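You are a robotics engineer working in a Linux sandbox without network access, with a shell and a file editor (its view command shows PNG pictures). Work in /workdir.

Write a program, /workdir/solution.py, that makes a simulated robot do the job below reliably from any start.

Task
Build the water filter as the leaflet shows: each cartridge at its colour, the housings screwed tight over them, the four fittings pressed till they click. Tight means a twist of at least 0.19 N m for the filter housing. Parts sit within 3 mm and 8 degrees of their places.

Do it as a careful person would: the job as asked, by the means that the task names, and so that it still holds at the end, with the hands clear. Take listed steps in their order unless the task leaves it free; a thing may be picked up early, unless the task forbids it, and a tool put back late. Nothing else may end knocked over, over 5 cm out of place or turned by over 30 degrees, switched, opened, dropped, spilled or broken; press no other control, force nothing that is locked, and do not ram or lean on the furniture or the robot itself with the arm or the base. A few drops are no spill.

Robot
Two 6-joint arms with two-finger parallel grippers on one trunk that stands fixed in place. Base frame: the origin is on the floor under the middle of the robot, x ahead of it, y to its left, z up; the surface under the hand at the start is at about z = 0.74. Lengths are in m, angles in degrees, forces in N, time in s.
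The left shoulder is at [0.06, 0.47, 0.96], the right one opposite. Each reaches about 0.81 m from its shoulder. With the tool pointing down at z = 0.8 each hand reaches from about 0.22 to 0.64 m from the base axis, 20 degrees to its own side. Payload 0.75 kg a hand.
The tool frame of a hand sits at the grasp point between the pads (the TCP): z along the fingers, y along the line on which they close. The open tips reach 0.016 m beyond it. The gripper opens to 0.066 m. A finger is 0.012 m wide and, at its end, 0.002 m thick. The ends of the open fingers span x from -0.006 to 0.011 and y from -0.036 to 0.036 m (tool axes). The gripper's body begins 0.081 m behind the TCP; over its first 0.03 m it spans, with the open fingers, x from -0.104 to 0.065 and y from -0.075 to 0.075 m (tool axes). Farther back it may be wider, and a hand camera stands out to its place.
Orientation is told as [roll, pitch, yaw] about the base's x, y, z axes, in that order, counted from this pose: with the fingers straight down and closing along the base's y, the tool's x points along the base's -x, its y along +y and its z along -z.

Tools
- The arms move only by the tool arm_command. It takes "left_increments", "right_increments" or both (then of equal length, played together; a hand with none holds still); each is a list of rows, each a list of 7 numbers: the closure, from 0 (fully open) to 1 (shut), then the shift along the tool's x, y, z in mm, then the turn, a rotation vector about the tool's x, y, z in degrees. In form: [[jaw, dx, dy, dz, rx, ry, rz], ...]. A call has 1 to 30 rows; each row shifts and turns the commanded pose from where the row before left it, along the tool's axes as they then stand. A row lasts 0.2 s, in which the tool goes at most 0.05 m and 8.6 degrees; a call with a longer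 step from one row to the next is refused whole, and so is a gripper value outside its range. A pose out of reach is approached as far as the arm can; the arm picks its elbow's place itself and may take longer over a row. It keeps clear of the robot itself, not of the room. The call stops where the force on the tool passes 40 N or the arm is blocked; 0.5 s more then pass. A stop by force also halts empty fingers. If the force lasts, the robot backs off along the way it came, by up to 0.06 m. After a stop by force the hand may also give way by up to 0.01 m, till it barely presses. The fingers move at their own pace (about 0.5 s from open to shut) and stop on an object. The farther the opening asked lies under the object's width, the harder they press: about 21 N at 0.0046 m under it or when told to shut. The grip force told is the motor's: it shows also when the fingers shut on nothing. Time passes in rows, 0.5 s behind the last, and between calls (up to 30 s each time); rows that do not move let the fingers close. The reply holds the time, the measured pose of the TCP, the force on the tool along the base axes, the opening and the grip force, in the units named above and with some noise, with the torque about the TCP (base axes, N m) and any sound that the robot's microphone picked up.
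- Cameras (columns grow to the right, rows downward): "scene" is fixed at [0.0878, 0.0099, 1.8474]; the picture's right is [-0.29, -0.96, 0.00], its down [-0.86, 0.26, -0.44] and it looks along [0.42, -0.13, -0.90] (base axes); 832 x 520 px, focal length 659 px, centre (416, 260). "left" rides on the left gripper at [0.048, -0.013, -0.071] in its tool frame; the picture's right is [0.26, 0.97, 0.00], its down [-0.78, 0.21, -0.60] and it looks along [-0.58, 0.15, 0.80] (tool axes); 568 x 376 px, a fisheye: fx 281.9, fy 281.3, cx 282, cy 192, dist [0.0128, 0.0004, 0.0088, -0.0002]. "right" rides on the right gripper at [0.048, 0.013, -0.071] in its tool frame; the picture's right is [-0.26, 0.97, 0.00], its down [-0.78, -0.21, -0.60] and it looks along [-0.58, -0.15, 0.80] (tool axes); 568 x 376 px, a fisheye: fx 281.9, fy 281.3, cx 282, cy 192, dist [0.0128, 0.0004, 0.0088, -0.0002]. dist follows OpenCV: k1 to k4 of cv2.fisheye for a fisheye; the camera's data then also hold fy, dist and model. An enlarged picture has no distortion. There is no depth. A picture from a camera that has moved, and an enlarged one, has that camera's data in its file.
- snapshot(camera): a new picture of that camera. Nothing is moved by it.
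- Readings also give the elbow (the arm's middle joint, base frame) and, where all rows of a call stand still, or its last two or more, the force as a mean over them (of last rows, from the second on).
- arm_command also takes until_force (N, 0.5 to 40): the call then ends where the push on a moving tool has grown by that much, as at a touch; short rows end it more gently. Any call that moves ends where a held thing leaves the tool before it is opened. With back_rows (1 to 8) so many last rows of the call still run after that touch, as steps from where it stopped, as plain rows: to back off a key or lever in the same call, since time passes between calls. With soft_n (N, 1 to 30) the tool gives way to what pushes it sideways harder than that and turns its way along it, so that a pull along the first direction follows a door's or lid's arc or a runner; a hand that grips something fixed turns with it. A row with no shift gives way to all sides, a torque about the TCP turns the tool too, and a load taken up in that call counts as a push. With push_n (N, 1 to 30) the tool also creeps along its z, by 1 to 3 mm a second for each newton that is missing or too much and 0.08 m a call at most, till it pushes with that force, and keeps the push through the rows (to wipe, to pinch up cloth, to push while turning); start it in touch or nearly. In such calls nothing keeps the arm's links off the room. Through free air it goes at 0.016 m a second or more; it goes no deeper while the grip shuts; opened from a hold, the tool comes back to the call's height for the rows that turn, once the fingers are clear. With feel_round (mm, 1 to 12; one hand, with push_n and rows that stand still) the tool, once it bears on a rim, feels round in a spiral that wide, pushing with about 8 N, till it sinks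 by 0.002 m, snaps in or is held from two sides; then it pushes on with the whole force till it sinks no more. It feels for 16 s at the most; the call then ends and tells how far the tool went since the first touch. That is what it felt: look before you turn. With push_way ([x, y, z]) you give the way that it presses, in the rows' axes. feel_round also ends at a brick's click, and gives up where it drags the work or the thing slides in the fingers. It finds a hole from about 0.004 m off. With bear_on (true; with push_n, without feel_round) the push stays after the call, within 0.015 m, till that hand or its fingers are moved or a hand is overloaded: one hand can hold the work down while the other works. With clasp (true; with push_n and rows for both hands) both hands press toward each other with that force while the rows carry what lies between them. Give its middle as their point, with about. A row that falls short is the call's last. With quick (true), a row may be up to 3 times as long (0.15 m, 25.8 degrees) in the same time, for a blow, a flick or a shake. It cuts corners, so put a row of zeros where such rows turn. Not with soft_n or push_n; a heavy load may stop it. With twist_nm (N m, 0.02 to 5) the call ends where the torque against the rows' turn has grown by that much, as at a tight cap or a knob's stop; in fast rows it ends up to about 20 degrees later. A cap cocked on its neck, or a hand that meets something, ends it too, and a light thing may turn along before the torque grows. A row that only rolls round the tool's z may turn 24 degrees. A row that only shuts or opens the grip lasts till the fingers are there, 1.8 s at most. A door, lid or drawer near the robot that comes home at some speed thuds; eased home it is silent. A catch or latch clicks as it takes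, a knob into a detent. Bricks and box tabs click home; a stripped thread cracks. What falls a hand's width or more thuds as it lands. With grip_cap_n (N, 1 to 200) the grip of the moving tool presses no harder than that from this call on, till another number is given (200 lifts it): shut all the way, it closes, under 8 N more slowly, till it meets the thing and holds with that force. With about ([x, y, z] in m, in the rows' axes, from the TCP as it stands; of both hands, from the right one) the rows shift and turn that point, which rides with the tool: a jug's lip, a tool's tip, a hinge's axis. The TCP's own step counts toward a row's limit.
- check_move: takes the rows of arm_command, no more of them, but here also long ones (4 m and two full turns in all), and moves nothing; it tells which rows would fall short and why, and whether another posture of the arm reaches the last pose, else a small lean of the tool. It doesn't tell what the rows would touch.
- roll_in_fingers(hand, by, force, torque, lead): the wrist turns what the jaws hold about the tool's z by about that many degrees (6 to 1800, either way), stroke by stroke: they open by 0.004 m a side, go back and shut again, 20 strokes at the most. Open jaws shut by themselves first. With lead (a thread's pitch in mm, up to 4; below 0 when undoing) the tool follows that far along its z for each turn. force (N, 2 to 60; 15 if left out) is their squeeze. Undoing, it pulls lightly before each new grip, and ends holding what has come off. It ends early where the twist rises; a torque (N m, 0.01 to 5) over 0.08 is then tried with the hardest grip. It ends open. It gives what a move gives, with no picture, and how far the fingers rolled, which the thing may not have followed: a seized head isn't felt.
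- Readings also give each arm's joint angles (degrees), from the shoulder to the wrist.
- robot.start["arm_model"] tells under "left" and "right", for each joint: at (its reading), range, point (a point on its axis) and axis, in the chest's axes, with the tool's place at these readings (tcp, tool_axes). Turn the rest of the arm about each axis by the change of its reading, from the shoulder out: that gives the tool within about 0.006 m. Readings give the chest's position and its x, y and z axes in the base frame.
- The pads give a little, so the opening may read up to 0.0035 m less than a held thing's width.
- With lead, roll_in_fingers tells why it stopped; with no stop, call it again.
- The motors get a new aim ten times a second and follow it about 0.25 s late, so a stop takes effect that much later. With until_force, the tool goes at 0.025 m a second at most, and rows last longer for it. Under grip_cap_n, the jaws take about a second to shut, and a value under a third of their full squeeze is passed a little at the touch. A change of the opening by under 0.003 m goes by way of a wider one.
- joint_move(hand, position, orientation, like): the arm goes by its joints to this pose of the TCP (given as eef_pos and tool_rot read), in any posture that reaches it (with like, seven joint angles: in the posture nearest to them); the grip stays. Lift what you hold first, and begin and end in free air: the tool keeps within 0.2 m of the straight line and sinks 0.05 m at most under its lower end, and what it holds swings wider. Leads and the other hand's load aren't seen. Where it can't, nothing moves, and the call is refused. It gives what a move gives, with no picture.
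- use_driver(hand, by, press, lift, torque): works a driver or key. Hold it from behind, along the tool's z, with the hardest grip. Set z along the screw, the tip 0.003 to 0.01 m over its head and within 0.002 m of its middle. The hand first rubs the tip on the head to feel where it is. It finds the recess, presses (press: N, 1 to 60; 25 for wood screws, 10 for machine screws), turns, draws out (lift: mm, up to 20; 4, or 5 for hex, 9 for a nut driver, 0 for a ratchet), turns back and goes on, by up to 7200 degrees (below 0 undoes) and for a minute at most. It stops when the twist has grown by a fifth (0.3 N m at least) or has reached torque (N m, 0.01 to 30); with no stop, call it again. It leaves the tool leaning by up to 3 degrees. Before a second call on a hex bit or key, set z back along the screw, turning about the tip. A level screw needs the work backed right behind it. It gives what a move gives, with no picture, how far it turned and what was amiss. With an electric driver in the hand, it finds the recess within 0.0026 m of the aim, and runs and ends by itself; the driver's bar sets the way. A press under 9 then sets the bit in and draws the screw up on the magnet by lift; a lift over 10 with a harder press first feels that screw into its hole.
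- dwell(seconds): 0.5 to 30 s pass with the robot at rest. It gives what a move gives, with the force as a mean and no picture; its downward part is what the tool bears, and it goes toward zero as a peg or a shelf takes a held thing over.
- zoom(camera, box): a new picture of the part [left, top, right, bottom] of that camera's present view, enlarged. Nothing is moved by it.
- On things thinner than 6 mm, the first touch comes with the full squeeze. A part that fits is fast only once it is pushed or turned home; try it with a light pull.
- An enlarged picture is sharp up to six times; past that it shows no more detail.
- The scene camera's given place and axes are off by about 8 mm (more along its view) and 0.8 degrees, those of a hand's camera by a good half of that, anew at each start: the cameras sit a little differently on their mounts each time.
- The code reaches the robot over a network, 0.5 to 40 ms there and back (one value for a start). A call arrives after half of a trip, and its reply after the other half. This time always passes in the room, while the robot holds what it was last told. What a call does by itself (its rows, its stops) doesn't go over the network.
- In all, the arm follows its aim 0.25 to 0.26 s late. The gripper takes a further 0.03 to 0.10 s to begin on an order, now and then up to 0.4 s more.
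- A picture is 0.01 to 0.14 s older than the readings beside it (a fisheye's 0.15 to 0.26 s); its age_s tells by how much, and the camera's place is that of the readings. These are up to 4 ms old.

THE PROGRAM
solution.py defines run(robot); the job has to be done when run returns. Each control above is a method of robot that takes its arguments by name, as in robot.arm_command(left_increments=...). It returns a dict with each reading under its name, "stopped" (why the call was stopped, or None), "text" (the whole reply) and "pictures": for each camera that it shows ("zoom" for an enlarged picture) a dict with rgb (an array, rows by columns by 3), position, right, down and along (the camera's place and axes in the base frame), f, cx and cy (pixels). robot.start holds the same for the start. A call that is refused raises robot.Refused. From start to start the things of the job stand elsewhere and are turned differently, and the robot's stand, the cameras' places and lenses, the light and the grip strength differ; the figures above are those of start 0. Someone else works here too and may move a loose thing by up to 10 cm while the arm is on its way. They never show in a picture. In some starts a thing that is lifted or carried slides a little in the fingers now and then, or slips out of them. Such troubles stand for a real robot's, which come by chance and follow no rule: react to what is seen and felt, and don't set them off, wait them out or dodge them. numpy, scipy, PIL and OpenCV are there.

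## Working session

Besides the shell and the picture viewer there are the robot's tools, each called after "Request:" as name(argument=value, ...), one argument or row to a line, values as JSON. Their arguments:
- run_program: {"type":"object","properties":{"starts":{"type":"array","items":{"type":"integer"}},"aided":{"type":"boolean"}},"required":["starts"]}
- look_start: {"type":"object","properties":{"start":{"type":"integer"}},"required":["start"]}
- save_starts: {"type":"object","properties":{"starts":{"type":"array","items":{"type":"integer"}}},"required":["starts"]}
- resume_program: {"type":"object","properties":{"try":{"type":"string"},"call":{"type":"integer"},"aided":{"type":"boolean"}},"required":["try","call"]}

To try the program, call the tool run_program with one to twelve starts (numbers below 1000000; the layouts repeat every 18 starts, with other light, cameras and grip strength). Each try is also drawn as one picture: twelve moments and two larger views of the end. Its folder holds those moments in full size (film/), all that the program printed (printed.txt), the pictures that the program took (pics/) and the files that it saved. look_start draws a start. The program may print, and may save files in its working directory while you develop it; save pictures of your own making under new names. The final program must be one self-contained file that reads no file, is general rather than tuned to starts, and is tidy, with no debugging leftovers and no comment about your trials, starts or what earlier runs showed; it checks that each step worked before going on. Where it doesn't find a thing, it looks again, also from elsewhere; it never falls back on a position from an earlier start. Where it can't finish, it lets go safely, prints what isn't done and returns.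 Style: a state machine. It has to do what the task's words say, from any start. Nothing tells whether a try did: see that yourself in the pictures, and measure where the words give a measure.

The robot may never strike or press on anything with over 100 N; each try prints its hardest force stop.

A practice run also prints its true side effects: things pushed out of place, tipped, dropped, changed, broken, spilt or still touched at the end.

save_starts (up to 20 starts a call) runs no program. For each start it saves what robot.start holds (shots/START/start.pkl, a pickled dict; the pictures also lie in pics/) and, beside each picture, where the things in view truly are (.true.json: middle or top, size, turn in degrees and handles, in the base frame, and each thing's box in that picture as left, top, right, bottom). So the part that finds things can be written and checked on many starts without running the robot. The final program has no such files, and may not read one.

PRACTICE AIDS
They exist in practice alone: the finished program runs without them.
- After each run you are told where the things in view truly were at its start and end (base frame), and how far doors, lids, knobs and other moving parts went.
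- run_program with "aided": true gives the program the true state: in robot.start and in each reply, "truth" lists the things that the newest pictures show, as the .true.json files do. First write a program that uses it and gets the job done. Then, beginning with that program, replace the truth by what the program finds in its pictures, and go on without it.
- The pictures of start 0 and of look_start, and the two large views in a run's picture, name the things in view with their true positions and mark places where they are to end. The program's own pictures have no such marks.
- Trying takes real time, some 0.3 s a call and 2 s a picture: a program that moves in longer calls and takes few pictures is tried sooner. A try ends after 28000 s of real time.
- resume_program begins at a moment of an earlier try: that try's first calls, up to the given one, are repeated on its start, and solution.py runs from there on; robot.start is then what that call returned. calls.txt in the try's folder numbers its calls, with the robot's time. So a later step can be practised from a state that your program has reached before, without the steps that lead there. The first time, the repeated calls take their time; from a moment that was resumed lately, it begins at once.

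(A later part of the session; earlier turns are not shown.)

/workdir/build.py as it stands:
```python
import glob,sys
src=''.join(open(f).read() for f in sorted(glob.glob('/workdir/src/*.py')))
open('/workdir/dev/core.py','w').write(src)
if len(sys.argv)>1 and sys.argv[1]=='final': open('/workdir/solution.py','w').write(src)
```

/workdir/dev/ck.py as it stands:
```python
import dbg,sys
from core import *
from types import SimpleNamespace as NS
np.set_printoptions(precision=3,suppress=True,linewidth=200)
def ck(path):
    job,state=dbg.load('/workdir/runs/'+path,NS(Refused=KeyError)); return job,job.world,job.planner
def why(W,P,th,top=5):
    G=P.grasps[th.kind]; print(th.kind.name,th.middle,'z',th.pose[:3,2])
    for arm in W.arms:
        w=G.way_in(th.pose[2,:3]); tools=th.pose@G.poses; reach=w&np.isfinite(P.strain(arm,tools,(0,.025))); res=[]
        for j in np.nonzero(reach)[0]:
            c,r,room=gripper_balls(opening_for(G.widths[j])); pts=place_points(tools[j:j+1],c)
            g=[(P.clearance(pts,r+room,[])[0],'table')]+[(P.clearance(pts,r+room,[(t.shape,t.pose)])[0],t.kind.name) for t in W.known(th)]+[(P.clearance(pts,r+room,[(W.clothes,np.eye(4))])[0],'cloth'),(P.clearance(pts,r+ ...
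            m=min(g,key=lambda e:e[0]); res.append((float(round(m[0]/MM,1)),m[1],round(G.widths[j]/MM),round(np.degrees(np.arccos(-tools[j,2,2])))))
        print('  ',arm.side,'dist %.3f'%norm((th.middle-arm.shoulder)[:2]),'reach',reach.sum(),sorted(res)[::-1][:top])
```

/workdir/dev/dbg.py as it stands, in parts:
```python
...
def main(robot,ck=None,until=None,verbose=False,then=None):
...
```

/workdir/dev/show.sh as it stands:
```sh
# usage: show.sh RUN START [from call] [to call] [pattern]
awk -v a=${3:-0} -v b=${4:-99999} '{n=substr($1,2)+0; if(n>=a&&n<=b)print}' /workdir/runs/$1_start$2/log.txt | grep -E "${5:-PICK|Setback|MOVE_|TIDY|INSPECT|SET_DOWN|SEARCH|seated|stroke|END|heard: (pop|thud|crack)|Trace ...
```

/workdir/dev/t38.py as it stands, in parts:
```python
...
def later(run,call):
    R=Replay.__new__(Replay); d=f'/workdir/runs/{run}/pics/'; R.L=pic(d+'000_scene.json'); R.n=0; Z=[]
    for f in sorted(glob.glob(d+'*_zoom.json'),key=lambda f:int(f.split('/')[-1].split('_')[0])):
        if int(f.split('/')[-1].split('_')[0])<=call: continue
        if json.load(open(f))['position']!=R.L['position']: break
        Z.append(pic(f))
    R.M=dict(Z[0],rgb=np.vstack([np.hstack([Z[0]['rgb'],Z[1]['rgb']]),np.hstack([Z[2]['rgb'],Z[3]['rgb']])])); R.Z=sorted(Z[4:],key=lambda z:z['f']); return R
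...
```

```bash
cd /workdir/runs; ls 023_start50/pics | wc -l; ls 023_start50/pics | grep png | tr '\n' ' ' | cut -c1-1500; echo; sed -n '220,232p' 023_start50/calls.txt | cut -c1-200
```

```text
556
000_left.png 000_right.png 000_scene.png 007_zoom.png 008_zoom.png 009_zoom.png 010_zoom.png 011_zoom.png 013_zoom.png 014_zoom.png 015_zoom.png 016_zoom.png 017_zoom.png 018_zoom.png 019_zoom.png 020_zoom.png 021_zoom.png 022_zoom.png 024_zoom.png 025_zoom.png 026_zoom.png 027_zoom.png 029_zoom.png 033_zoom.png 034_zoom.png 037_zoom.png 038_zoom.png 041_zoom.png 042_zoom.png 045_zoom.png 047_zoom.png 052_zoom.png 054_zoom.png 060_zoom.png 061_zoom.png 068_zoom.png 069_zoom.png 073_zoom.png 074_zoom.png 077_zoom.png 078_zoom.png 081_zoom.png 087_zoom.png 100_zoom.png 101_zoom.png 105_zoom.png 106_zoom.png 107_zoom.png 108_zoom.png 109_zoom.png 110_zoom.png 114_zoom.png 116_zoom.png 121_zoom.png 123_zoom.png 125_zoom.png 128_zoom.png 138_zoom.png 139_zoom.png 141_zoom.png 143_zoom.png 148_zoom.png 150_zoom.png 152_zoom.png 155_zoom.png 163_zoom.png 164_zoom.png 167_zoom.png 169_zoom.png 173_zoom.png 176_zoom.png 181_zoom.png 182_zoom.png 184_zoom.png 185_zoom.png 186_zoom.png 187_zoom.png 188_zoom.png 189_zoom.png 194_zoom.png 196_zoom.png 204_zoom.png 208_zoom.png 213_zoom.png 214_zoom.png 216_zoom.png 217_zoom.png 218_zoom.png 219_zoom.png 220_zoom.png 221_zoom.png 226_zoom.png 228_zoom.png 234_zoom.png 236_zoom.png 242_zoom.png 249_zoom.png 250_zoom.png 255_zoom.png 256_zoom.png 260_zoom.png 261_zoom.png 262_zoom.png 263_zoom.png 264_zoom.png 265_zoom.png 270_zoom.png 273_zoom.png 280_zoom.png 282_zoom.png 284_zoom.png 293_zoom.png 294_zoom.png 296_zoom.png 298_zoom.png 304

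220 372.7 s arm_command
221 375.5 s arm_command
222 375.8 s zoom
223 376.2 s zoom
224 383.0 s arm_command
225 385.7 s arm_command
226 385.7 s zoom
227 385.8 s zoom
228 385.8 s zoom
229 385.8 s zoom
230 386.6 s zoom
231 386.7 s zoom
232 387.9 s joint_move
```

```bash
cd /workdir; cat mz.py; cat runs/023_start50/pics/216_zoom.json | cut -c1-400
```

```text
import sys,cv2,glob,numpy as np
# usage: mz.py RUN_startN call call ... (zoom call numbers) -> pics/a.png
d='/workdir/runs/'+sys.argv[1]; z=[int(l.split()[0]) for l in open(d+'/calls.txt') if 'zoom' in l]
f=sorted(glob.glob(d+'/pics/*_zoom.png'),key=lambda p:int(p.split('/')[-1].split('_')[0])); assert len(f)==len(z),(len(f),len(z))
ims=[]
for a in sys.argv[2:]:
    i=cv2.imread(f[z.index(int(a))]); s=400/max(i.shape[:2]); i=cv2.resize(i,None,fx=s,fy=s); cv2.putText(i,a,(5,22),0,.7,(0,255,255),2); ims.append(i)
c=min(4,len(ims)); W=np.zeros((400*((len(ims)+c-1)//c),400*c,3),np.uint8)
for k,i in enumerate(ims): W[k//c*400:k//c*400+i.shape[0],k%c*400:k%c*400+i.shape[1]]=i
cv2.imwrite('/workdir/pics/a.png',W)
{"position": [0.3684, 0.0458, 1.8026], "right": [-0.5072, -0.8618, 0.0], "down": [-0.848, 0.4991, -0.1782], "along": [0.1536, -0.0904, -0.984], "f": 1092.8, "cx": 832.0, "cy": 520.0, "age_s": 0.101}
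```

```bash
cd /workdir/dev; python3 - <<'E'
import re
s=open('t38.py').read()
s=s.replace("""    for f in sorted(glob.glob(d+'*_zoom.json'),key=lambda f:int(f.split('/')[-1].split('_')[0])):
        if int(f.split('/')[-1].split('_')[0])<=call: continue
""","""    z=[int(l.split()[0]) for l in open(d+'../calls.txt') if 'zoom' in l]
    for n,f in zip(z,sorted(glob.glob(d+'*_zoom.json'),key=lambda f:int(f.split('/')[-1].split('_')[0]))):
        if n<=call: continue
""")
open('t38.py','w').write(s)
E
(python3 t38.py 023_start50:223 023_start57:260 023_start51:337 > /tmp/r1.txt 2>&1 &); python3 t38.py 023_start50:524 023_start50:742 023_start51:621 > /tmp/r2.txt 2>&1; sleep 8; cat /tmp/r1.txt /tmp/r2.txt | cut -c1-200
```

```text
023_start50:223 xx........ 7s
    True [ 0.39 -0.32  0.8 ] 1.0 [(219, False, True), (1, False, True), (139, False, True)] intr []
    True [ 0.58 -0.21  0.8 ] 1.0 [(1, False, True), (218, False, True), (137, False, True)] intr []
    True [ 0.53 -0.34  0.8 ] 1.0 [(138, False, True), (137, False, True), (1, False, True)] intr []
    False [0.   0.   0.06] 1.0 [(974, False, True), (905, False, True), (979, False, True)] intr []
023_start57:260 xxx....... 7s
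    True [ 0.53 -0.19  0.8 ] 1.0 [(47, False, False), (194, False, True), (134, False, True)] intr []
    True [ 0.4  -0.14  0.8 ] 1.0 [(142, False, False), (209, False, True), (1, False, True)] intr []
    True [ 0.42 -0.35  0.8 ] 1.0 [(203, False, False), (1, False, True), (210, False, True)] intr []
    False [0.   0.   0.06] 1.0 [(975, False, False), (929, False, True), (864, False, True)] intr []
023_start51:337 xxx.xx.... 6s
    True [ 0.5  -0.1   0.84] 1.0 [(88, True, True), (9, True, True), (254, False, False)] intr ['housing']
    True [ 0.59 -0.1   0.84] 1.0 [(9, True, True), (84, True, True), (289, False, False)] intr ['housing']
    True [ 0.41 -0.33  0.8 ] 1.0 [(291, True, True), (255, True, True), (44, False, False)] intr []
    False [0.   0.   0.06] 1.0 [(983, True, True), (934, True, True), (954, False, False)] intr []
023_start50:524 xxxxx..... 6s
    True [ 0.39 -0.32  0.8 ] 1.0 [(358, True, True), (47, False, False), (277, True, True)] intr []
    True [0.48 0.03 0.85] 1.0 [(9, True, True), (357, False, False), (87, True, True)] intr ['housing']
    True [ 0.49 -0.06  0.85] 1.0 [(86, True, True), (276, False, False), (9, True, True)] intr ['housing']
    False [0.   0.   0.06] 1.0 [(921, True, True), (944, False, False), (924, True, True)] intr []
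023_start50:742 xxxxxxxxx. 11s
    True [ 0.49 -0.14  0.85] 1.0 [(172, True, True), (9, True, True), (86, True, True)] intr ['housing']
    True [ 0.49 -0.06  0.85] 1.0 [(87, True, True), (86, True, True), (9, True, True)] intr ['housing']
    True [0.48 0.03 0.85] 1.0 [(9, True, True), (171, True, True), (85, True, True)] intr ['housing']
    False [0.   0.   0.06] 1.0 [(921, True, True), (934, True, True), (923, True, True)] intr []
023_start51:621 xxxxxxxxx. 12s
    True [ 0.59 -0.1   0.84] 1.0 [(9, True, True), (84, True, True), (170, True, True)] intr ['housing']
    True [ 0.5  -0.1   0.85] 1.0 [(88, True, True), (9, True, True), (84, True, True)] intr ['housing']
    True [ 0.42 -0.09  0.85] 1.0 [(174, True, True), (88, True, True), (9, True, True)] intr ['housing']
    False [0.   0.   0.06] 1.0 [(984, True, True), (935, True, True), (892, True, True)] intr []
```

```bash
cd /workdir; python3 build.py; cp solution.py dev/final_024.py; rm -rf dev/src_025; cp -r src dev/src_025; cat > solution.py <<'E'
import sys; sys.path.insert(0,'/workdir/dev'); import dbg
def run(robot): dbg.main(robot)
E
cd dev; timeout 300 python3 plan.py 0 2>&1 | tail -5 | cut -c1-250; python3 -c "import dbg"
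```

```text
0 29s H2.4 5s ca:l34>34(0.2) ca:l33>34(0.2) ca:r13>12(0.0) ho:r24>24(0.1) [r22/160] ho:r0>0(0.0) [r0/320] ho:r34>34(0.2) [r0/320] st:r12>12(0.2) kn:r12>12(0.1) el:l35>56h(3.5),r24>24 sp:r14>16t(6.5),r53>43h,r51>51
```

Request:
run_program(
  starts=[84,85,86,87,88,89,91,92,93,94,96,99],
  aided=false,
)

```text
start 84: the program ran to its end; ended at 942 s after 625 calls; force stops 0; side effects: none; picture: runs/025_start84/film.png
truly, at the start (base frame, m): filter base middle [0.447, -0.155, 0.778], turned 15.0 degrees; sediment cartridge middle [0.426, 0.076, 0.795], turned 95.0 degrees; carbon cartridge middle [0.553, 0.167, 0.795], turned -33.0 degrees; fine cartridge middle [0.59, 0.033, 0.795], turned 141.0 degrees; filter housing middle [0.44, -0.3, 0.804], turned -123.0 degrees; filter housing middle [0.53, -0.4, 0.804], turned -90.0 degrees; filter housing middle [0.622, -0.339, 0.804], turned 148.0 degrees; vent stopper middle [0.401, 0.217, 0.754], turned 50.0 degrees; tap knob middle [0.635, -0.144, 0.758], turned 88.0 degrees; inlet elbow middle [0.318, 0.118, 0.756], turned -60.0 degrees; spout middle [0.631, -0.212, 0.759], turned -97.0 degrees; water filter parts board middle [0.48, -0.12, 0.752], turned -90.0 degrees
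truly, at the end (base frame, m): filter base middle [0.449, -0.154, 0.778], turned 15.0 degrees; sediment cartridge middle [0.359, -0.152, 0.838], turned 79.0 degrees; carbon cartridge middle [0.443, -0.131, 0.838], turned -137.0 degrees; fine cartridge middle [0.526, -0.109, 0.838], turned 96.0 degrees; filter housing middle [0.443, -0.131, 0.839], turned -108.0 degrees; filter housing middle [0.36, -0.152, 0.839], turned -77.0 degrees; filter housing middle [0.526, -0.109, 0.839], turned 163.0 degrees; vent stopper middle [0.417, -0.201, 0.785], turned 65.0 degrees; tap knob middle [0.5, -0.178, 0.793], turned 148.0 degrees; inlet elbow middle [0.35, -0.219, 0.79], turned 15.0 degrees; spout middle [0.565, -0.185, 0.825], turned 16.0 degrees
[625] The filter is built.
[625] END t942 real 2720 cpu 144 xxxxxxxxxx setbacks 2

start 85: the program ran to its end; ended at 1397 s after 907 calls; force stops 1, the hardest at 47 N; side effects: none; picture: runs/025_start85/film.png
truly, at the start (base frame, m): filter base middle [0.531, -0.057, 0.778], turned 173.0 degrees; sediment cartridge middle [0.435, 0.126, 0.795], turned -105.0 degrees; carbon cartridge middle [0.53, 0.155, 0.795], turned -90.0 degrees; fine cartridge middle [0.622, 0.112, 0.795], turned -21.0 degrees; filter housing middle [0.473, -0.292, 0.804], turned 100.0 degrees; filter housing middle [0.495, -0.4, 0.804], turned 20.0 degrees; filter housing middle [0.588, -0.291, 0.804], turned 65.0 degrees; vent stopper middle [0.396, 0.182, 0.763], turned 121.0 degrees; tap knob middle [0.431, -0.202, 0.758], turned -158.0 degrees; inlet elbow middle [0.52, 0.086, 0.757], turned 91.0 degrees; spout middle [0.358, -0.07, 0.759], turned -111.0 degrees; water filter parts board middle [0.48, -0.12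, 0.752], turned -90.0 degrees; red long-sleeved top middle [0.55, 0.298, 0.768], its own corners (two of the hem, then the upper outer ends) [[0.563, 0.214, 0.744], [0.519, 0.223, 0.741], [0.477, 0.302, 0.755], [0.548, 0.358, 0.755]], the middle of its top edge [0.469, 0.319, 0.753], 15% lying open; folded teal t-shirt middle [0.423, -0.558, 0.771], turned -89.0 degrees; folded teal t-shirt middle [0.416, -0.553, 0.75], turned -91.0 degrees
truly, at the end (base frame, m): filter base middle [0.527, -0.065, 0.778], turned 171.0 degrees; sediment cartridge middle [0.608, -0.103, 0.838], turned -129.0 degrees; carbon cartridge middle [0.523, -0.089, 0.838], turned 20.0 degrees; fine cartridge middle [0.439, -0.075, 0.838], turned -58.0 degrees; filter housing middle [0.523, -0.089, 0.839], turned 121.0 degrees; filter housing middle [0.438, -0.075, 0.839], turned 56.0 degrees; filter housing middle [0.608, -0.103, 0.839], turned 72.0 degrees; vent stopper middle [0.576, -0.034, 0.785], turned -82.0 degrees; tap knob middle [0.49, -0.023, 0.793], turned -92.0 degrees; inlet elbow middle [0.644, -0.046, 0.79], turned 170.0 degrees; spout middle [0.436, 0.01, 0.825], turned 165.0 degrees
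[907] The filter is built.
[907] END t1397 real 3934 cpu 220 xxxxxxxxxx setbacks 6

start 86: the program ran to its end; ended at 1136 s after 707 calls; force stops 0; side effects: none; picture: runs/025_start86/film.png
truly, at the start (base frame, m): filter base middle [0.575, -0.07, 0.778], turned -90.0 degrees; sediment cartridge middle [0.5, 0.099, 0.795], turned -20.0 degrees; carbon cartridge middle [0.537, 0.217, 0.795], turned 118.0 degrees; fine cartridge middle [0.685, 0.166, 0.795], turned -144.0 degrees; filter housing middle [0.503, -0.325, 0.804], turned -112.0 degrees; filter housing middle [0.639, -0.346, 0.804], turned -69.0 degrees; filter housing middle [0.694, -0.22, 0.804], turned 87.0 degrees; vent stopper middle [0.46, -0.134, 0.763], turned 17.0 degrees; tap knob middle [0.336, -0.085, 0.749], turned -95.0 degrees; inlet elbow middle [0.388, 0.059, 0.757], turned -9.0 degrees; spout middle [0.4, -0.057, 0.759], turned 91.0 degrees; water filter parts board middle [0.53, -0.07, 0.752], turned -90.0 degrees; folded teal t-shirt middle [0.473, -0.508, 0.771], turned -89.0 degrees; red long-sleeved top middle [0.6, 0.348, 0.768], its own corners (two of the hem, then the upper outer ends) [[0.613, 0.264, 0.744], [0.569, 0.273, 0.741], [0.527, 0.352, 0.755], [0.598, 0.408, 0.755]], the middle of its top edge [0.519, 0.369, 0.753], 15% lying open
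truly, at the end (base frame, m): filter base middle [0.573, -0.073, 0.778], turned -92.0 degrees; sediment cartridge middle [0.601, 0.011, 0.838], turned -36.0 degrees; carbon cartridge middle [0.597, -0.074, 0.838], turned -49.0 degrees; fine cartridge middle [0.593, -0.16, 0.838], turned -103.0 degrees; filter housing middle [0.593, -0.16, 0.839], turned -113.0 degrees; filter housing middle [0.597, -0.074, 0.839], turned -40.0 degrees; filter housing middle [0.601, 0.012, 0.839], turned 70.0 degrees; vent stopper middle [0.537, -0.029, 0.785], turned -44.0 degrees; tap knob middle [0.535, -0.115, 0.793], turned 52.0 degrees; inlet elbow middle [0.54, 0.04, 0.79], turned -92.0 degrees; spout middle [0.509, -0.174, 0.825], turned -93.0 degrees
[707] The filter is built.
[707] END t1136 real 3325 cpu 141 xxxxxxxxxx setbacks 0

start 87: the program ran to its end; ended at 1009 s after 693 calls; force stops 0; side effects: none; picture: runs/025_start87/film.png
truly, at the start (base frame, m): filter base middle [0.493, -0.122, 0.777], turned -2.0 degrees; sediment cartridge middle [0.433, -0.003, 0.795], turned -112.0 degrees; carbon cartridge middle [0.477, 0.115, 0.795], turned 98.0 degrees; fine cartridge middle [0.499, 0.054, 0.795], turned -34.0 degrees; filter housing middle [0.412, -0.337, 0.804], turned -58.0 degrees; filter housing middle [0.478, -0.447, 0.804], turned -89.0 degrees; filter housing middle [0.569, -0.249, 0.804], turned 33.0 degrees; vent stopper middle [0.626, 0.045, 0.754], turned -106.0 degrees; tap knob middle [0.297, -0.465, 0.758], turned -108.0 degrees; inlet elbow middle [0.287, -0.235, 0.757], turned -126.0 degrees; spout middle [0.259, -0.1, 0.753], turned 53.0 degrees; water filter parts board middle [0.422, -0.169, 0.752],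 turned -89.0 degrees; folded teal t-shirt middle [0.373, -0.608, 0.771], turned -89.0 degrees; folded teal t-shirt middle [0.366, -0.603, 0.75], turned -91.0 degrees; yellow t-shirt middle [0.593, -0.595, 0.769], its own corners (two of the hem, then the upper outer ends) [[0.642, -0.615, 0.742], [0.576, -0.61, 0.741], [0.508, -0.615, 0.741], [0.659, -0.557, 0.741]], the middle of its top edge [0.539, -0.58, 0.762], 20% lying open; red long-sleeved top middle [0.5, 0.248, 0.768], its own corners (two of the hem, then the upper outer ends) [[0.513, 0.164, 0.744], [0.469, 0.173, 0.741], [0.427, 0.252, 0.755], [0.498, 0.308, 0.755]], the middle of its top edge [0.419, 0.269, 0.753], 15% lying open
truly, at the end (base frame, m): filter base middle [0.493, -0.131, 0.777], turned -4.0 degrees; sediment cartridge middle [0.41, -0.1, 0.838], turned -131.0 degrees; carbon cartridge middle [0.495, -0.107, 0.836], turned 109.0 degrees; fine cartridge middle [0.581, -0.114, 0.835], turned -37.0 degrees; filter housing middle [0.41, -0.1, 0.838], turned -49.0 degrees; filter housing middle [0.495, -0.107, 0.837], turned -60.0 degrees; filter housing middle [0.581, -0.113, 0.836], turned 29.0 degrees; vent stopper middle [0.447, -0.165, 0.784], turned 162.0 degrees; tap knob middle [0.533, -0.17, 0.79], turned -169.0 degrees; inlet elbow middle [0.378, -0.16, 0.79], turned -3.0 degrees; spout middle [0.592, -0.199, 0.822], turned -5.0 degrees; folded teal t-shirt middle [0.373, -0.608, 0.771], turned -89.0 degrees; folded teal t-shirt middle [0.366, -0.603, 0.75], turned -91.0 degrees
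[693] The filter is built.
[693] END t1008 real 3048 cpu 136 xxxxxxxxxx setbacks 0

start 88: the program ran to its end; ended at 708 s after 517 calls; force stops 0; side effects: none; picture: runs/025_start88/film.png
truly, at the start (base frame, m): filter base middle [0.377, -0.227, 0.778], turned 12.0 degrees; sediment cartridge middle [0.374, -0.062, 0.795], turned -23.0 degrees; carbon cartridge middle [0.482, 0.069, 0.795], turned -164.0 degrees; fine cartridge middle [0.545, -0.046, 0.795], turned -45.0 degrees; filter housing middle [0.396, -0.392, 0.804], turned -54.0 degrees; filter housing middle [0.48, -0.45, 0.804], turned -90.0 degrees; filter housing middle [0.576, -0.379, 0.804], turned -32.0 degrees; vent stopper middle [0.438, -0.013, 0.763], turned -135.0 degrees; tap knob middle [0.66, -0.214, 0.749], turned -26.0 degrees; inlet elbow middle [0.586, 0.039, 0.757], turned 134.0 degrees; spout middle [0.312, -0.365, 0.763], turned 94.0 degrees; water filter parts board middle [0.43, -0.17, 0.752], turned -90.0 degrees; folded teal t-shirt middle [0.373, -0.608, 0.771], turned -89.0 degrees; folded teal t-shirt middle [0.367, -0.602, 0.75], turned -91.0 degrees; red long-sleeved top middle [0.5, 0.248, 0.768], its own corners (two of the hem, then the upper outer ends) [[0.513, 0.164, 0.744], [0.469, 0.173, 0.741], [0.427, 0.252, 0.755], [0.498, 0.308, 0.755]], the middle of its top edge [0.419, 0.269, 0.753], 15% lying open
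truly, at the end (base frame, m): filter base middle [0.376, -0.226, 0.778], turned 11.0 degrees; sediment cartridge middle [0.287, -0.219, 0.838], turned -27.0 degrees; carbon cartridge middle [0.371, -0.202, 0.838], turned 57.0 degrees; fine cartridge middle [0.455, -0.186, 0.838], turned -49.0 degrees; filter housing middle [0.456, -0.186, 0.839], turned -28.0 degrees; filter housing middle [0.287, -0.219, 0.839], turned -46.0 degrees; filter housing middle [0.371, -0.203, 0.839], turned -22.0 degrees; vent stopper middle [0.341, -0.272, 0.785], turned -80.0 degrees; tap knob middle [0.425, -0.253, 0.793], turned 91.0 degrees; inlet elbow middle [0.273, -0.285, 0.79], turned 11.0 degrees; spout middle [0.49, -0.265, 0.825], turned 13.0 degrees; folded teal t-shirt middle [0.373, -0.608, 0.771], turned -89.0 degrees; folded teal t-shirt middle [0.367, -0.602, 0.75], turned -91.0 degrees
[517] The filter is built.
[517] END t708 real 2072 cpu 115 xxxxxxxxxx setbacks 0

start 89: the program ran to its end; ended at 1245 s after 733 calls; force stops 0; side effects: none; picture: runs/025_start89/film.png
truly, at the start (base frame, m): filter base middle [0.525, -0.07, 0.778], turned -90.0 degrees; sediment cartridge middle [0.404, 0.085, 0.795], turned 170.0 degrees; carbon cartridge middle [0.528, 0.163, 0.795], turned -101.0 degrees; fine cartridge middle [0.605, 0.101, 0.795], turned -85.0 degrees; filter housing middle [0.47, -0.251, 0.804], turned -120.0 degrees; filter housing middle [0.557, -0.313, 0.804], turned -109.0 degrees; filter housing middle [0.706, -0.196, 0.767], turned -92.0 degrees; vent stopper middle [0.286, -0.095, 0.754], turned 154.0 degrees; tap knob middle [0.317, -0.031, 0.758], turned 58.0 degrees; inlet elbow middle [0.692, 0.15,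 0.748], turned 122.0 degrees; spout middle [0.323, -0.144, 0.753], turned 62.0 degrees; water filter parts board middle [0.48, -0.07, 0.752], turned -90.0 degrees; folded teal t-shirt middle [0.423, -0.508, 0.771], turned -89.0 degrees; folded teal t-shirt middle [0.416, -0.503, 0.75], turned -91.0 degrees; red long-sleeved top middle [0.55, 0.348, 0.768], its own corners (two of the hem, then the upper outer ends) [[0.563, 0.264, 0.744], [0.519, 0.273, 0.741], [0.477, 0.352, 0.755], [0.548, 0.408, 0.755]], the middle of its top edge [0.469, 0.369, 0.753], 15% lying open
truly, at the end (base frame, m): filter base middle [0.524, -0.07, 0.778], turned -90.0 degrees; sediment cartridge middle [0.548, 0.016, 0.838], turned 154.0 degrees; carbon cartridge middle [0.548, -0.07, 0.838], turned -161.0 degrees; fine cartridge middle [0.549, -0.156, 0.838], turned -131.0 degrees; filter housing middle [0.548, 0.016, 0.839], turned -15.0 degrees; filter housing middle [0.548, -0.07, 0.839], turned -79.0 degrees; filter housing middle [0.549, -0.156, 0.839], turned 80.0 degrees; vent stopper middle [0.486, -0.027, 0.785], turned -101.0 degrees; tap knob middle [0.489, -0.113, 0.793], turned -2.0 degrees; inlet elbow middle [0.486, 0.042, 0.79], turned -90.0 degrees; spout middle [0.465, -0.174, 0.825], turned -90.0 degrees
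[733] The filter is built.
[733] END t1244 real 3609 cpu 140 xxxxxxxxxx setbacks 2

start 91: the program ran to its end; ended at 1027 s after 634 calls; force stops 0; side effects: none; picture: runs/025_start91/film.png
truly, at the start (base frame, m): filter base middle [0.417, -0.167, 0.778], turned -93.0 degrees; sediment cartridge middle [0.466, 0.047, 0.795], turned 127.0 degrees; carbon cartridge middle [0.536, 0.116, 0.795], turned 166.0 degrees; fine cartridge middle [0.682, 0.093, 0.795], turned 148.0 degrees; filter housing middle [0.5, -0.399, 0.804], turned -31.0 degrees; filter housing middle [0.58, -0.45, 0.804], turned -90.0 degrees; filter housing middle [0.775, -0.301, 0.767], turned -87.0 degrees; vent stopper middle [0.426, 0.123, 0.763], turned 48.0 degrees; tap knob middle [0.335, -0.368, 0.749], turned 53.0 degrees; inlet elbow middle [0.58, 0.043, 0.757], turned 29.0 degrees; spout middle [0.513, -0.173, 0.759], turned -90.0 degrees; folded teal t-shirt middle [0.473, -0.608, 0.771], turned -89.0 degrees; folded teal t-shirt middle [0.466, -0.603, 0.75], turned -91.0 degrees; water filter parts board middle [0.53, -0.17, 0.752], turned -90.0 degrees; red long-sleeved top middle [0.6, 0.248, 0.768], its own corners (two of the hem, then the upper outer ends) [[0.613, 0.164, 0.744], [0.569, 0.173, 0.741], [0.527, 0.252, 0.755], [0.598, 0.308, 0.755]], the middle of its top edge [0.519, 0.269, 0.753], 15% lying open; yellow t-shirt middle [0.693, -0.595, 0.769], its own corners (two of the hem, then the upper outer ends) [[0.742, -0.615, 0.742], [0.676, -0.61, 0.741], [0.608, -0.616, 0.741], [0.759, -0.557, 0.741]], the middle of its top edge [0.639, -0.58, 0.762], 20% lying open
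truly, at the end (base frame, m): filter base middle [0.418, -0.167, 0.778], turned -93.0 degrees; sediment cartridge middle [0.446, -0.082, 0.838], turned 122.0 degrees; carbon cartridge middle [0.442, -0.167, 0.838], turned -122.0 degrees; fine cartridge middle [0.438, -0.253, 0.838], turned 116.0 degrees; filter housing middle [0.442, -0.168, 0.839], turned -18.0 degrees; filter housing middle [0.446, -0.082, 0.839], turned -43.0 degrees; filter housing middle [0.438, -0.254, 0.839], turned -2.0 degrees; vent stopper middle [0.382, -0.122, 0.785], turned -43.0 degrees; tap knob middle [0.38, -0.208, 0.793], turned -160.0 degrees; inlet elbow middle [0.386, -0.053, 0.79], turned -93.0 degrees; spout middle [0.353, -0.266, 0.825], turned -95.0 degrees
[634] The filter is built.
[634] END t1026 real 2753 cpu 177 xxxxxxxxxx setbacks 1

start 92: the program ran to its end; ended at 1034 s after 676 calls; force stops 0; side effects: none; picture: runs/025_start92/film.png
truly, at the start (base frame, m): filter base middle [0.595, -0.221, 0.777], turned -29.0 degrees; sediment cartridge middle [0.467, 0.021, 0.795], turned 73.0 degrees; carbon cartridge middle [0.559, 0.057, 0.795], turned 144.0 degrees; fine cartridge middle [0.644, 0.011, 0.795], turned -67.0 degrees; filter housing middle [0.493, -0.4, 0.804], turned -155.0 degrees; filter housing middle [0.53, -0.5, 0.804], turned -90.0 degrees; filter housing middle [0.645, -0.398, 0.804], turned -37.0 degrees; vent stopper middle [0.302, -0.297, 0.754], turned -177.0 degrees; tap knob middle [0.287, -0.108, 0.749], turned -80.0 degrees; inlet elbow middle [0.298, 0.117, 0.748], turned -101.0 degrees; spout middle [0.351, -0.15, 0.759], turned -48.0 degrees; water filter parts board middle [0.48, -0.22, 0.752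], turned -90.0 degrees; folded teal t-shirt middle [0.423, -0.658, 0.771], turned -89.0 degrees
truly, at the end (base frame, m): filter base middle [0.6, -0.224, 0.777], turned -27.0 degrees; sediment cartridge middle [0.537, -0.163, 0.838], turned 62.0 degrees; carbon cartridge middle [0.613, -0.203, 0.836], turned 131.0 degrees; fine cartridge middle [0.689, -0.242, 0.834], turned -64.0 degrees; filter housing middle [0.613, -0.203, 0.837], turned -136.0 degrees; filter housing middle [0.536, -0.164, 0.838], turned -57.0 degrees; filter housing middle [0.689, -0.242, 0.835], turned -19.0 degrees; vent stopper middle [0.545, -0.239, 0.784], turned -148.0 degrees; tap knob middle [0.623, -0.276, 0.79], turned -17.0 degrees; inlet elbow middle [0.484, -0.207, 0.791], turned -26.0 degrees; spout middle [0.667, -0.325, 0.822], turned -26.0 degrees; folded teal t-shirt middle [0.423, -0.658, 0.771], turned -89.0 degrees; folded teal t-shirt middle [0.416, -0.653, 0.75], turned -91.0 degrees
[676] The filter is built.
[676] END t1034 real 3039 cpu 190 xxxxxxxxxx setbacks 0

start 93: the program ran to its end; ended at 1309 s after 779 calls; force stops 0; side effects: none; picture: runs/025_start93/film.png
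truly, at the start (base frame, m): filter base middle [0.593, -0.02, 0.777], turned -24.0 degrees; sediment cartridge middle [0.424, 0.171, 0.795], turned -77.0 degrees; carbon cartridge middle [0.549, 0.201, 0.795], turned -70.0 degrees; fine cartridge middle [0.626, 0.185, 0.795], turned -81.0 degrees; filter housing middle [0.47, -0.27, 0.804], turned -90.0 degrees; filter housing middle [0.53, -0.35, 0.804], turned -90.0 degrees; filter housing middle [0.638, -0.186, 0.804], turned -117.0 degrees; vent stopper middle [0.29, -0.075, 0.754], turned -67.0 degrees; tap knob middle [0.342, -0.07, 0.758], turned -157.0 degrees; inlet elbow middle [0.301, -0.144, 0.753], turned 173.0 degrees; spout middle [0.547, -0.279, 0.759], turned 21.0 degrees; folded teal t-shirt middle [0.423, -0.508, 0.771], turned -89.0 degrees; folded teal t-shirt middle [0.416, -0.503, 0.75], turned -91.0 degrees; water filter parts board middle [0.48, -0.07, 0.752], turned -90.0 degrees; yellow t-shirt middle [0.643, -0.495, 0.769], its own corners (two of the hem, then the upper outer ends) [[0.692, -0.515, 0.742], [0.626, -0.51, 0.741], [0.558, -0.515, 0.741], [0.709, -0.457, 0.741]], the middle of its top edge [0.589, -0.48, 0.762], 20% lying open
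truly, at the end (base frame, m): filter base middle [0.588, -0.028, 0.777], turned -33.0 degrees; sediment cartridge middle [0.532, 0.04, 0.838], turned -82.0 degrees; carbon cartridge middle [0.604, -0.007, 0.836], turned -102.0 degrees; fine cartridge middle [0.675, -0.054, 0.834], turned -116.0 degrees; filter housing middle [0.603, -0.008, 0.837], turned 131.0 degrees; filter housing middle [0.531, 0.039, 0.838], turned 88.0 degrees; filter housing middle [0.675, -0.055, 0.835], turned -135.0 degrees; vent stopper middle [0.532, -0.036, 0.784], turned -41.0 degrees; tap knob middle [0.605, -0.081, 0.791], turned 76.0 degrees; inlet elbow middle [0.474, 0.002, 0.791], turned -32.0 degrees; spout middle [0.644, -0.135, 0.822], turned -33.0 degrees
[779] The filter is built.
[779] END t1309 real 3789 cpu 178 xxxxxxxxxx setbacks 0

start 94: the program ran to its end; ended at 832 s after 579 calls; force stops 0; side effects: none; picture: runs/025_start94/film.png
truly, at the start (base frame, m): filter base middle [0.399, -0.216, 0.778], turned -164.0 degrees; sediment cartridge middle [0.382, 0.025, 0.795], turned 39.0 degrees; carbon cartridge middle [0.498, 0.102, 0.795], turned -102.0 degrees; fine cartridge middle [0.557, -0.015, 0.795], turned -7.0 degrees; filter housing middle [0.454, -0.364, 0.804], turned -48.0 degrees; filter housing middle [0.48, -0.45, 0.804], turned -90.0 degrees; filter housing middle [0.654, -0.328, 0.774], turned -86.0 degrees; vent stopper middle [0.289, -0.068, 0.763], turned 81.0 degrees; tap knob middle [0.249, 0.026, 0.754], turned -151.0 degrees; inlet elbow middle [0.484, -0.003, 0.757], turned 25.0 degrees; spout middle [0.606, -0.206, 0.754], turned -169.0 degrees; water filter parts board middle [0.43, -0.17, 0.752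], turned -90.0 degrees; folded teal t-shirt middle [0.373, -0.608, 0.771], turned -89.0 degrees; folded teal t-shirt middle [0.367, -0.602, 0.75], turned -91.0 degrees; red long-sleeved top middle [0.5, 0.248, 0.768], its own corners (two of the hem, then the upper outer ends) [[0.513, 0.164, 0.744], [0.469, 0.173, 0.741], [0.427, 0.252, 0.755], [0.498, 0.308, 0.755]], the middle of its top edge [0.419, 0.269, 0.753], 15% lying open; yellow t-shirt middle [0.594, -0.595, 0.769], its own corners (two of the hem, then the upper outer ends) [[0.642, -0.615, 0.742], [0.576, -0.609, 0.741], [0.508, -0.615, 0.741], [0.659, -0.557, 0.741]], the middle of its top edge [0.539, -0.58, 0.762], 20% lying open
truly, at the end (base frame, m): filter base middle [0.399, -0.218, 0.778], turned -164.0 degrees; sediment cartridge middle [0.488, -0.217, 0.838], turned 13.0 degrees; carbon cartridge middle [0.405, -0.241, 0.838], turned 109.0 degrees; fine cartridge middle [0.323, -0.265, 0.838], turned 159.0 degrees; filter housing middle [0.405, -0.241, 0.839], turned -32.0 degrees; filter housing middle [0.488, -0.217, 0.839], turned -75.0 degrees; filter housing middle [0.323, -0.265, 0.839], turned -141.0 degrees; vent stopper middle [0.429, -0.169, 0.785], turned 96.0 degrees; tap knob middle [0.347, -0.195, 0.793], turned -65.0 degrees; inlet elbow middle [0.496, -0.15, 0.79], turned -163.0 degrees; spout middle [0.282, -0.189, 0.825], turned -165.0 degrees; folded teal t-shirt middle [0.373, -0.608, 0.771], turned -89.0 degrees; folded teal t-shirt middle [0.367, -0.602, 0.75], turned -91.0 degrees
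[579] The filter is built.
[579] END t832 real 2464 cpu 133 xxxxxxxxxx setbacks 1

start 96: the program ran to its end; ended at 1251 s after 756 calls; force stops 0; side effects: none; picture: runs/025_start96/film.png
truly, at the start (base frame, m): filter base middle [0.536, -0.116, 0.777], turned -171.0 degrees; sediment cartridge middle [0.371, 0.071, 0.795], turned -21.0 degrees; carbon cartridge middle [0.458, 0.094, 0.795], turned 51.0 degrees; fine cartridge middle [0.594, 0.064, 0.795], turned -146.0 degrees; filter housing middle [0.436, -0.328, 0.804], turned 138.0 degrees; filter housing middle [0.48, -0.45, 0.804], turned -90.0 degrees; filter housing middle [0.68, -0.366, 0.768], turned -85.0 degrees; vent stopper middle [0.51, 0.13, 0.763], turned 45.0 degrees; tap knob middle [0.345, -0.143, 0.758], turned -2.0 degrees; inlet elbow middle [0.262, -0.041, 0.754], turned -169.0 degrees; spout middle [0.34, -0.259, 0.759], turned -100.0 degrees; water filter parts board middle [0.43, -0.17, 0.752], turned -90.0 degrees; red long-sleeved top middle [0.5, 0.248, 0.768], its own corners (two of the hem, then the upper outer ends) [[0.513, 0.164, 0.744], [0.469, 0.173, 0.741], [0.427, 0.252, 0.755], [0.498, 0.308, 0.755]], the middle of its top edge [0.419, 0.269, 0.753], 15% lying open; folded teal t-shirt middle [0.373, -0.608, 0.771], turned -89.0 degrees; folded teal t-shirt middle [0.367, -0.602, 0.75], turned -91.0 degrees; yellow t-shirt middle [0.594, -0.595, 0.769], its own corners (two of the hem, then the upper outer ends) [[0.642, -0.615, 0.742], [0.576, -0.609, 0.741], [0.508, -0.615, 0.741], [0.659, -0.557, 0.741]], the middle of its top edge [0.539, -0.58, 0.762], 20% lying open
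truly, at the end (base frame, m): filter base middle [0.541, -0.102, 0.777], turned 174.0 degrees; sediment cartridge middle [0.626, -0.134, 0.834], turned -57.0 degrees; carbon cartridge middle [0.54, -0.126, 0.836], turned 14.0 degrees; fine cartridge middle [0.455, -0.117, 0.838], turned 147.0 degrees; filter housing middle [0.54, -0.126, 0.837], turned 132.0 degrees; filter housing middle [0.626, -0.135, 0.835], turned -96.0 degrees; filter housing middle [0.454, -0.118, 0.838], turned 142.0 degrees; vent stopper middle [0.588, -0.069, 0.782], turned -51.0 degrees; tap knob middle [0.502, -0.062, 0.791], turned -150.0 degrees; inlet elbow middle [0.657, -0.076, 0.785], turned 173.0 degrees; spout middle [0.444, -0.032, 0.825], turned 175.0 degrees; folded teal t-shirt middle [0.373, -0.608, 0.771], turned -89.0 degrees; folded teal t-shirt middle [0.367, -0.602, 0.75], turned -91.0 degrees
[756] The filter is built.
[756] END t1251 real 3524 cpu 183 xxxxxxxxxx setbacks 0

start 99: the program ran to its end; ended at 1112 s after 684 calls; force stops 0; side effects: none; picture: runs/025_start99/film.png
truly, at the start (base frame, m): filter base middle [0.591, -0.086, 0.776], turned 176.0 degrees; sediment cartridge middle [0.377, 0.034, 0.795], turned -51.0 degrees; carbon cartridge middle [0.523, 0.12, 0.795], turned -174.0 degrees; fine cartridge middle [0.579, 0.041, 0.795], turned -179.0 degrees; filter housing middle [0.487, -0.261, 0.804], turned -42.0 degrees; filter housing middle [0.515, -0.397, 0.804], turned -90.0 degrees; filter housing middle [0.616, -0.273, 0.804], turned 122.0 degrees; vent stopper middle [0.474, 0.166, 0.763], turned 111.0 degrees; tap knob middle [0.585, -0.393, 0.758], turned 36.0 degrees; inlet elbow middle [0.39, -0.079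, 0.757], turned 124.0 degrees; spout middle [0.366, -0.388, 0.759], turned 44.0 degrees; water filter parts board middle [0.465, -0.117, 0.752], turned -90.0 degrees; folded teal t-shirt middle [0.423, -0.558, 0.771], turned -89.0 degrees; folded teal t-shirt middle [0.417, -0.552, 0.75], turned -91.0 degrees; yellow t-shirt middle [0.644, -0.545, 0.769], its own corners (two of the hem, then the upper outer ends) [[0.692, -0.565, 0.742], [0.626, -0.559, 0.741], [0.558, -0.565, 0.741], [0.709, -0.507, 0.741]], the middle of its top edge [0.589, -0.53, 0.762], 20% lying open
truly, at the end (base frame, m): filter base middle [0.611, -0.077, 0.776], turned 170.0 degrees; sediment cartridge middle [0.693, -0.117, 0.833], turned -138.0 degrees; carbon cartridge middle [0.608, -0.101, 0.836], turned 145.0 degrees; fine cartridge middle [0.524, -0.085, 0.838], turned 125.0 degrees; filter housing middle [0.608, -0.1, 0.836], turned -124.0 degrees; filter housing middle [0.524, -0.085, 0.838], turned -70.0 degrees; filter housing middle [0.693, -0.116, 0.834], turned 67.0 degrees; vent stopper middle [0.66, -0.047, 0.781], turned -20.0 degrees; tap knob middle [0.576, -0.033, 0.791], turned 176.0 degrees; inlet elbow middle [0.387, -0.079, 0.757], turned 123.0 degrees; spout middle [0.36, -0.388, 0.759], turned 44.0 degrees
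[684] Not done: inlet elbow, spout.
[684] END t1112 real 3220 cpu 127 xxxxxxxx.. setbacks 14
```

```bash
cd /workdir; W=170 sh dev/show.sh 025 99 0 9999 "PICK|Setback|MOVE_|TIDY|INSPECT|SET_DOWN|SEARCH|seated|stroke|END|useful|survey|heard: (pop|thud|crack)|Traceback"
```

```text
[21 t15] survey boa(476,-111,749;0) bas(601,-79,781;1) lea(875,-106,872;1) car(588,48,795;0) car(532,126,795;0) car(386,39,795;1) hou(628,-267,805;0) hou(528,-392,805;0) 
[32 t60] useful 95.1 ('board', -0.104, 0, ['sediment cartridge'], 5.0) 21.0
[32 t60] PICK sediment cartridge right w39 13>12 table c2.1
[50 t92] useful 95.1 ('board', -0.106, 0, [], 4.0) 8.7
[50 t92] MOVE_WORK ('board', -0.106, 0, [], 4.0)
[90 t175] survey boa(367,-115,748;0) bas(492,-84,781;1) lea(867,-110,872;2) car(481,43,795;1) car(425,122,795;1) car(278,-165,795;0) hou(518,-272,805;0) hou(417,-397,805;
[91 t175] useful 21.9 None None
[91 t175] useful 21.9 ('filter base', -0.0, 10, [], 2.2) 9.6
[91 t175] MOVE_WORK ('filter base', -0.0, 10, [], 2.2)
[107 t208] survey boa(366,-115,748;0) bas(494,-72,781;1) lea(866,-110,872;2) car(480,42,795;1) car(424,121,795;1) car(278,-166,795;0) hou(517,-273,804;0) hou(416,-397,804
[108 t208] useful 9.6 None None
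[109 t208] PICK sediment cartridge right w39 24>23 filter base c0.1
[131 t240] seated sediment cartridge True [-86.6 22.5 11.5] tilt 1.1 yaw 105.1
[132 t240] PICK fine cartridge left w39 33>34 filter base c0.2
[158 t282] seated fine cartridge True [84.7 25.8 10.5] tilt 1.6 yaw 135.2
[159 t282] PICK carbon cartridge right w39 34>33 filter base c0.2
[185 t326] seated carbon cartridge True [-0.2 23.6 10.3] tilt 0.4 yaw 150.0
[186 t326] PICK housing right w54 34>33 filter base c0.2
[211 t356] seated housing True [-85.3 24.6 8.8] tilt 0.3 yaw 149.8
[212 t356] stroke right 38 105
[319 t568] PICK housing right w54 24>23 filter base c0.1
[344 t598] seated housing True [ 0.7 24.6 8.8] tilt 0.1 yaw 166.2
[345 t598] stroke right 14 170
[433 t755] PICK housing right w54 12>12 filter base c0.0
[458 t787] seated housing True [86.6 24.9 9.7] tilt 0.1 yaw -134.6
[459 t787] stroke right 0 320
[517 t858] PICK vent stopper left w16 43>42 filter base c0.8
[547 t907] seated vent stopper True [-44.1 -38.3 -12.4] tilt 2.1 yaw 59.8
[548 t907] PICK tap knob right w26 12>12 table c2.2
[571 t943] PICK tap knob left w26 22>23 filter base c0.2
[595 t983] seated tap knob True [ 42.3 -35.7 0. ] tilt 1.2 yaw -29.9
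[601 t999] Setback: no way to take the inlet elbow.
[605 t1004] Setback: no way to take the inlet elbow.
[609 t1009] Setback: no way to take the inlet elbow.
[613 t1013] Setback: no way to take the inlet elbow.
[617 t1017] Setback: no way to take the inlet elbow.
[619 t1017] useful 36.3 None None
[623 t1022] Setback: no way to take the inlet elbow.
[627 t1026] Setback: no way to take the inlet elbow.
[631 t1030] Setback: no way to take the inlet elbow.
[635 t1034] Setback: no way to take the inlet elbow.
[639 t1039] Setback: no way to take the inlet elbow.
[643 t1044] Setback: no way to take the inlet elbow.
[647 t1048] Setback: no way to take the inlet elbow.
[651 t1053] Setback: no way to take the inlet elbow.
[655 t1057] Setback: no way to take the inlet elbow.
[655 t1057] INSPECT 
[656 t1063] TIDY 
[680 t1098] TIDY 
[684 t1112] END t1112 real 3220 cpu 127 xxxxxxxx.. setbacks 14
```

```bash
cd /workdir; for s in 84 85 89 91 94; do echo == $s; W=150 sh dev/show.sh 025 $s 0 9999 "PICK|Setback|MOVE_|SET_DOWN|SEARCH|END|heard: (pop|thud|crack)|Traceback|passed 40|force"; done
```

```text
== 84
[33 t56] PICK sediment cartridge right w39 24>24 filter base c0.1
[58 t91] PICK carbon cartridge left w39 43>43 filter base c0.3
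[95 t154] PICK fine cartridge left w39 50>51 filter base c0.5
[117 t182] PICK housing right w54 24>24 filter base c0.0
[122 t198] Setback: the housing is not where it was.
[132 t204] PICK housing right w54 24>24 filter base c0.0
[234 t375] PICK housing right w54 12>12 filter base c0.0
[313 t474] PICK housing right w54 0>0 filter base c0.0
[395 t578] PICK vent stopper left w16 0>0 board c2.1
[419 t612] PICK vent stopper right w16 24>24 filter base c0.1
[445 t655] PICK tap knob right w26 34>34 filter base c1.8
[470 t684] PICK inlet elbow left w34 23>18 table c5.9
[490 t720] PICK inlet elbow right w34 43>48 board c3.3
[519 t772] PICK inlet elbow right w34 8>8 filter base c0.3
[541 t800] PICK spout right w25 10>16 table c6.2
[543 t812] Setback: the spout needs another grasp.
[545 t812] PICK spout right w25 15>19 table c6.0
[564 t850] PICK spout right w25 52>43 board c3.7
[589 t892] PICK spout right w25 51>51 filter base c1.0
[625 t942] END t942 real 2720 cpu 144 xxxxxxxxxx setbacks 2
== 85
[33 t60] MOVE_WORK ('board', -0.085, 0, [], 2.9)
[76 t141] PICK fine cartridge left w39 24>24 filter base c0.0
[100 t180] PICK sediment cartridge right w39 35>34 filter base c0.1
[126 t223] PICK carbon cartridge left w39 34>34 filter base c0.3
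[150 t262] PICK housing right w54 24>24 filter base c0.0
[287 t508] PICK housing right w54 12>12 filter base c0.0
[367 t611] PICK housing right w54 0>0 filter base c0.0
[442 t708] PICK vent stopper left w16 34>34 filter base c0.4
[468 t748] PICK tap knob right w26 0>0 table c2.2
[488 t779] PICK tap knob left w26 22>24 filter base c0.2
[516 t820] PICK inlet elbow left w34 8>6 table c8.7
[533 t845] PICK inlet elbow left w34 35>56 board c6.5
[557 t882] PICK inlet elbow left w18 43>43 filter base c3.7
[584 t931] Setback: the inlet elbow does not sit in its place.
[586 t931] PICK inlet elbow left w18 43>43 filter base c3.4
[597 t953] !! heard: pop 
[612 t970] !! stopped in row 3 (left hand): the force on the tool passed its limit at 47 N (the readings are from after the 
[616 t974] Setback: the inlet elbow does not sit in its place.
[618 t974] PICK inlet elbow left w18 44>43 filter base c4.4
[621 t982] Setback: the inlet elbow is not where it was.
[632 t990] PICK inlet elbow left w34 40>40 board c6.0
[660 t1035] PICK inlet elbow left w18 43>43 filter base c3.2
[671 t1055] Setback: the inlet elbow can't be put there as it is held.
[671 t1055] SET_DOWN 
[686 t1077] PICK inlet elbow left w18 43>43 filter base c3.2
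[713 t1115] Setback: the inlet elbow does not sit in its place.
[715 t1115] PICK inlet elbow left w18 43>43 filter base c3.2
[740 t1150] PICK spout right w25 24>24 table c7.0
[762 t1196] PICK spout right w25 55>43 board c3.8
[785 t1237] PICK spout right w25 43>43 filter base c1.1
[813 t1276] !! heard: pop 
[815 t1278] Setback: the spout does not sit in its place.
[817 t1278] PICK spout right w25 52>51 filter base c0.9
[824 t1287] !! heard: pop 
[907 t1397] END t1397 real 3934 cpu 220 xxxxxxxxxx setbacks 6
== 89
[35 t54] PICK sediment cartridge right w39 34>34 filter base c0.1
[62 t99] PICK carbon cartridge left w39 58>58 filter base c1.0
[100 t169] PICK fine cartridge left w39 23>24 table c2.2
[120 t199] PICK fine cartridge right w39 12>12 filter base c0.0
[149 t242] PICK housing right w54 43>43 filter base c0.3
[303 t523] PICK housing right w54 34>34 filter base c0.2
[418 t748] PICK housing right w54 37>34 table c5.0
[423 t758] Setback: the housing needs another grasp.
[425 t758] PICK housing right w54 38>34 table c5.8
[427 t764] Setback: the housing needs another grasp.
[429 t764] PICK housing right w54 36>34 table c7.4
[449 t792] PICK housing right w54 32>58 filter base c0.5
[551 t973] PICK vent stopper right w16 24>24 filter base c0.1
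[573 t1000] PICK tap knob right w26 13>12 filter base c0.1
[597 t1030] PICK inlet elbow left w39 44>48 table c12.2
[618 t1075] PICK inlet elbow left w34 26>64 board c3.4
[647 t1117] PICK inlet elbow left w34 16>16 filter base c0.4
[673 t1152] PICK spout right w25 40>51 board c3.4
[706 t1204] PICK spout right w25 34>34 filter base c0.7
[733 t1244] END t1244 real 3609 cpu 140 xxxxxxxxxx setbacks 2
== 91
[48 t109] PICK spout right w9 2>6 table c16.0
[68 t170] PICK sediment cartridge right w39 24>24 filter base c0.0
[93 t216] PICK carbon cartridge right w39 58>58 filter base c1.4
[115 t246] PICK fine cartridge left w39 50>51 table c2.8
[139 t283] PICK fine cartridge right w39 24>24 filter base c0.0
[166 t326] PICK housing right w54 12>12 filter base c0.0
[238 t427] PICK housing right w54 1>0 filter base c0.0
[317 t532] PICK housing right w54 53>52 table c5.5
[334 t557] PICK housing right w54 25>65 filter base c0.5
[413 t671] PICK vent stopper left w16 34>34 filter base c0.6
[440 t713] PICK tap knob right w26 24>24 filter base c0.2
[466 t756] PICK inlet elbow left w34 29>30 table c9.5
[490 t800] PICK inlet elbow left w34 6>6 table c6.4
[509 t830] PICK inlet elbow left w34 43>48 board c3.9
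[532 t867] PICK inlet elbow left w34 23>24 filter base c0.4
[557 t904] PICK spout right w25 51>43 board c3.6
[583 t953] PICK spout right w25 43>43 filter base c0.8
[605 t994] !! heard: pop 
[607 t995] Setback: the spout does not sit in its place.
[609 t995] PICK spout right w25 42>43 filter base c0.7
[634 t1026] END t1026 real 2753 cpu 177 xxxxxxxxxx setbacks 1
== 94
[30 t55] PICK spout right w9 21>19 table c9.3
[52 t98] PICK sediment cartridge right w39 13>13 filter base c0.0
[74 t127] PICK fine cartridge right w39 34>34 filter base c0.2
[99 t164] PICK carbon cartridge right w39 42>43 filter base c0.5
[123 t198] PICK housing right w54 1>0 filter base c0.0
[198 t297] PICK housing right w54 11>12 filter base c0.0
[275 t395] PICK housing right w54 21>13 table c3.4
[296 t421] PICK housing right w54 39>51 filter base c0.4
[372 t524] PICK vent stopper right w16 24>24 filter base c0.1
[411 t568] PICK tap knob right w26 15>12 filter base c0.4
[415 t576] Setback: the tap knob needs another grasp.
[417 t576] PICK tap knob right w26 12>34 filter base c0.3
[442 t609] PICK inlet elbow left w34 23>22 table c5.5
[473 t662] PICK inlet elbow left w34 28>64 board c3.4
[496 t697] PICK inlet elbow right w34 16>16 filter base c0.3
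[522 t738] PICK spout right w25 55>43 board c3.9
[548 t778] PICK spout left w25 51>51 filter base c1.1
[579 t832] END t832 real 2464 cpu 133 xxxxxxxxxx setbacks 1
```

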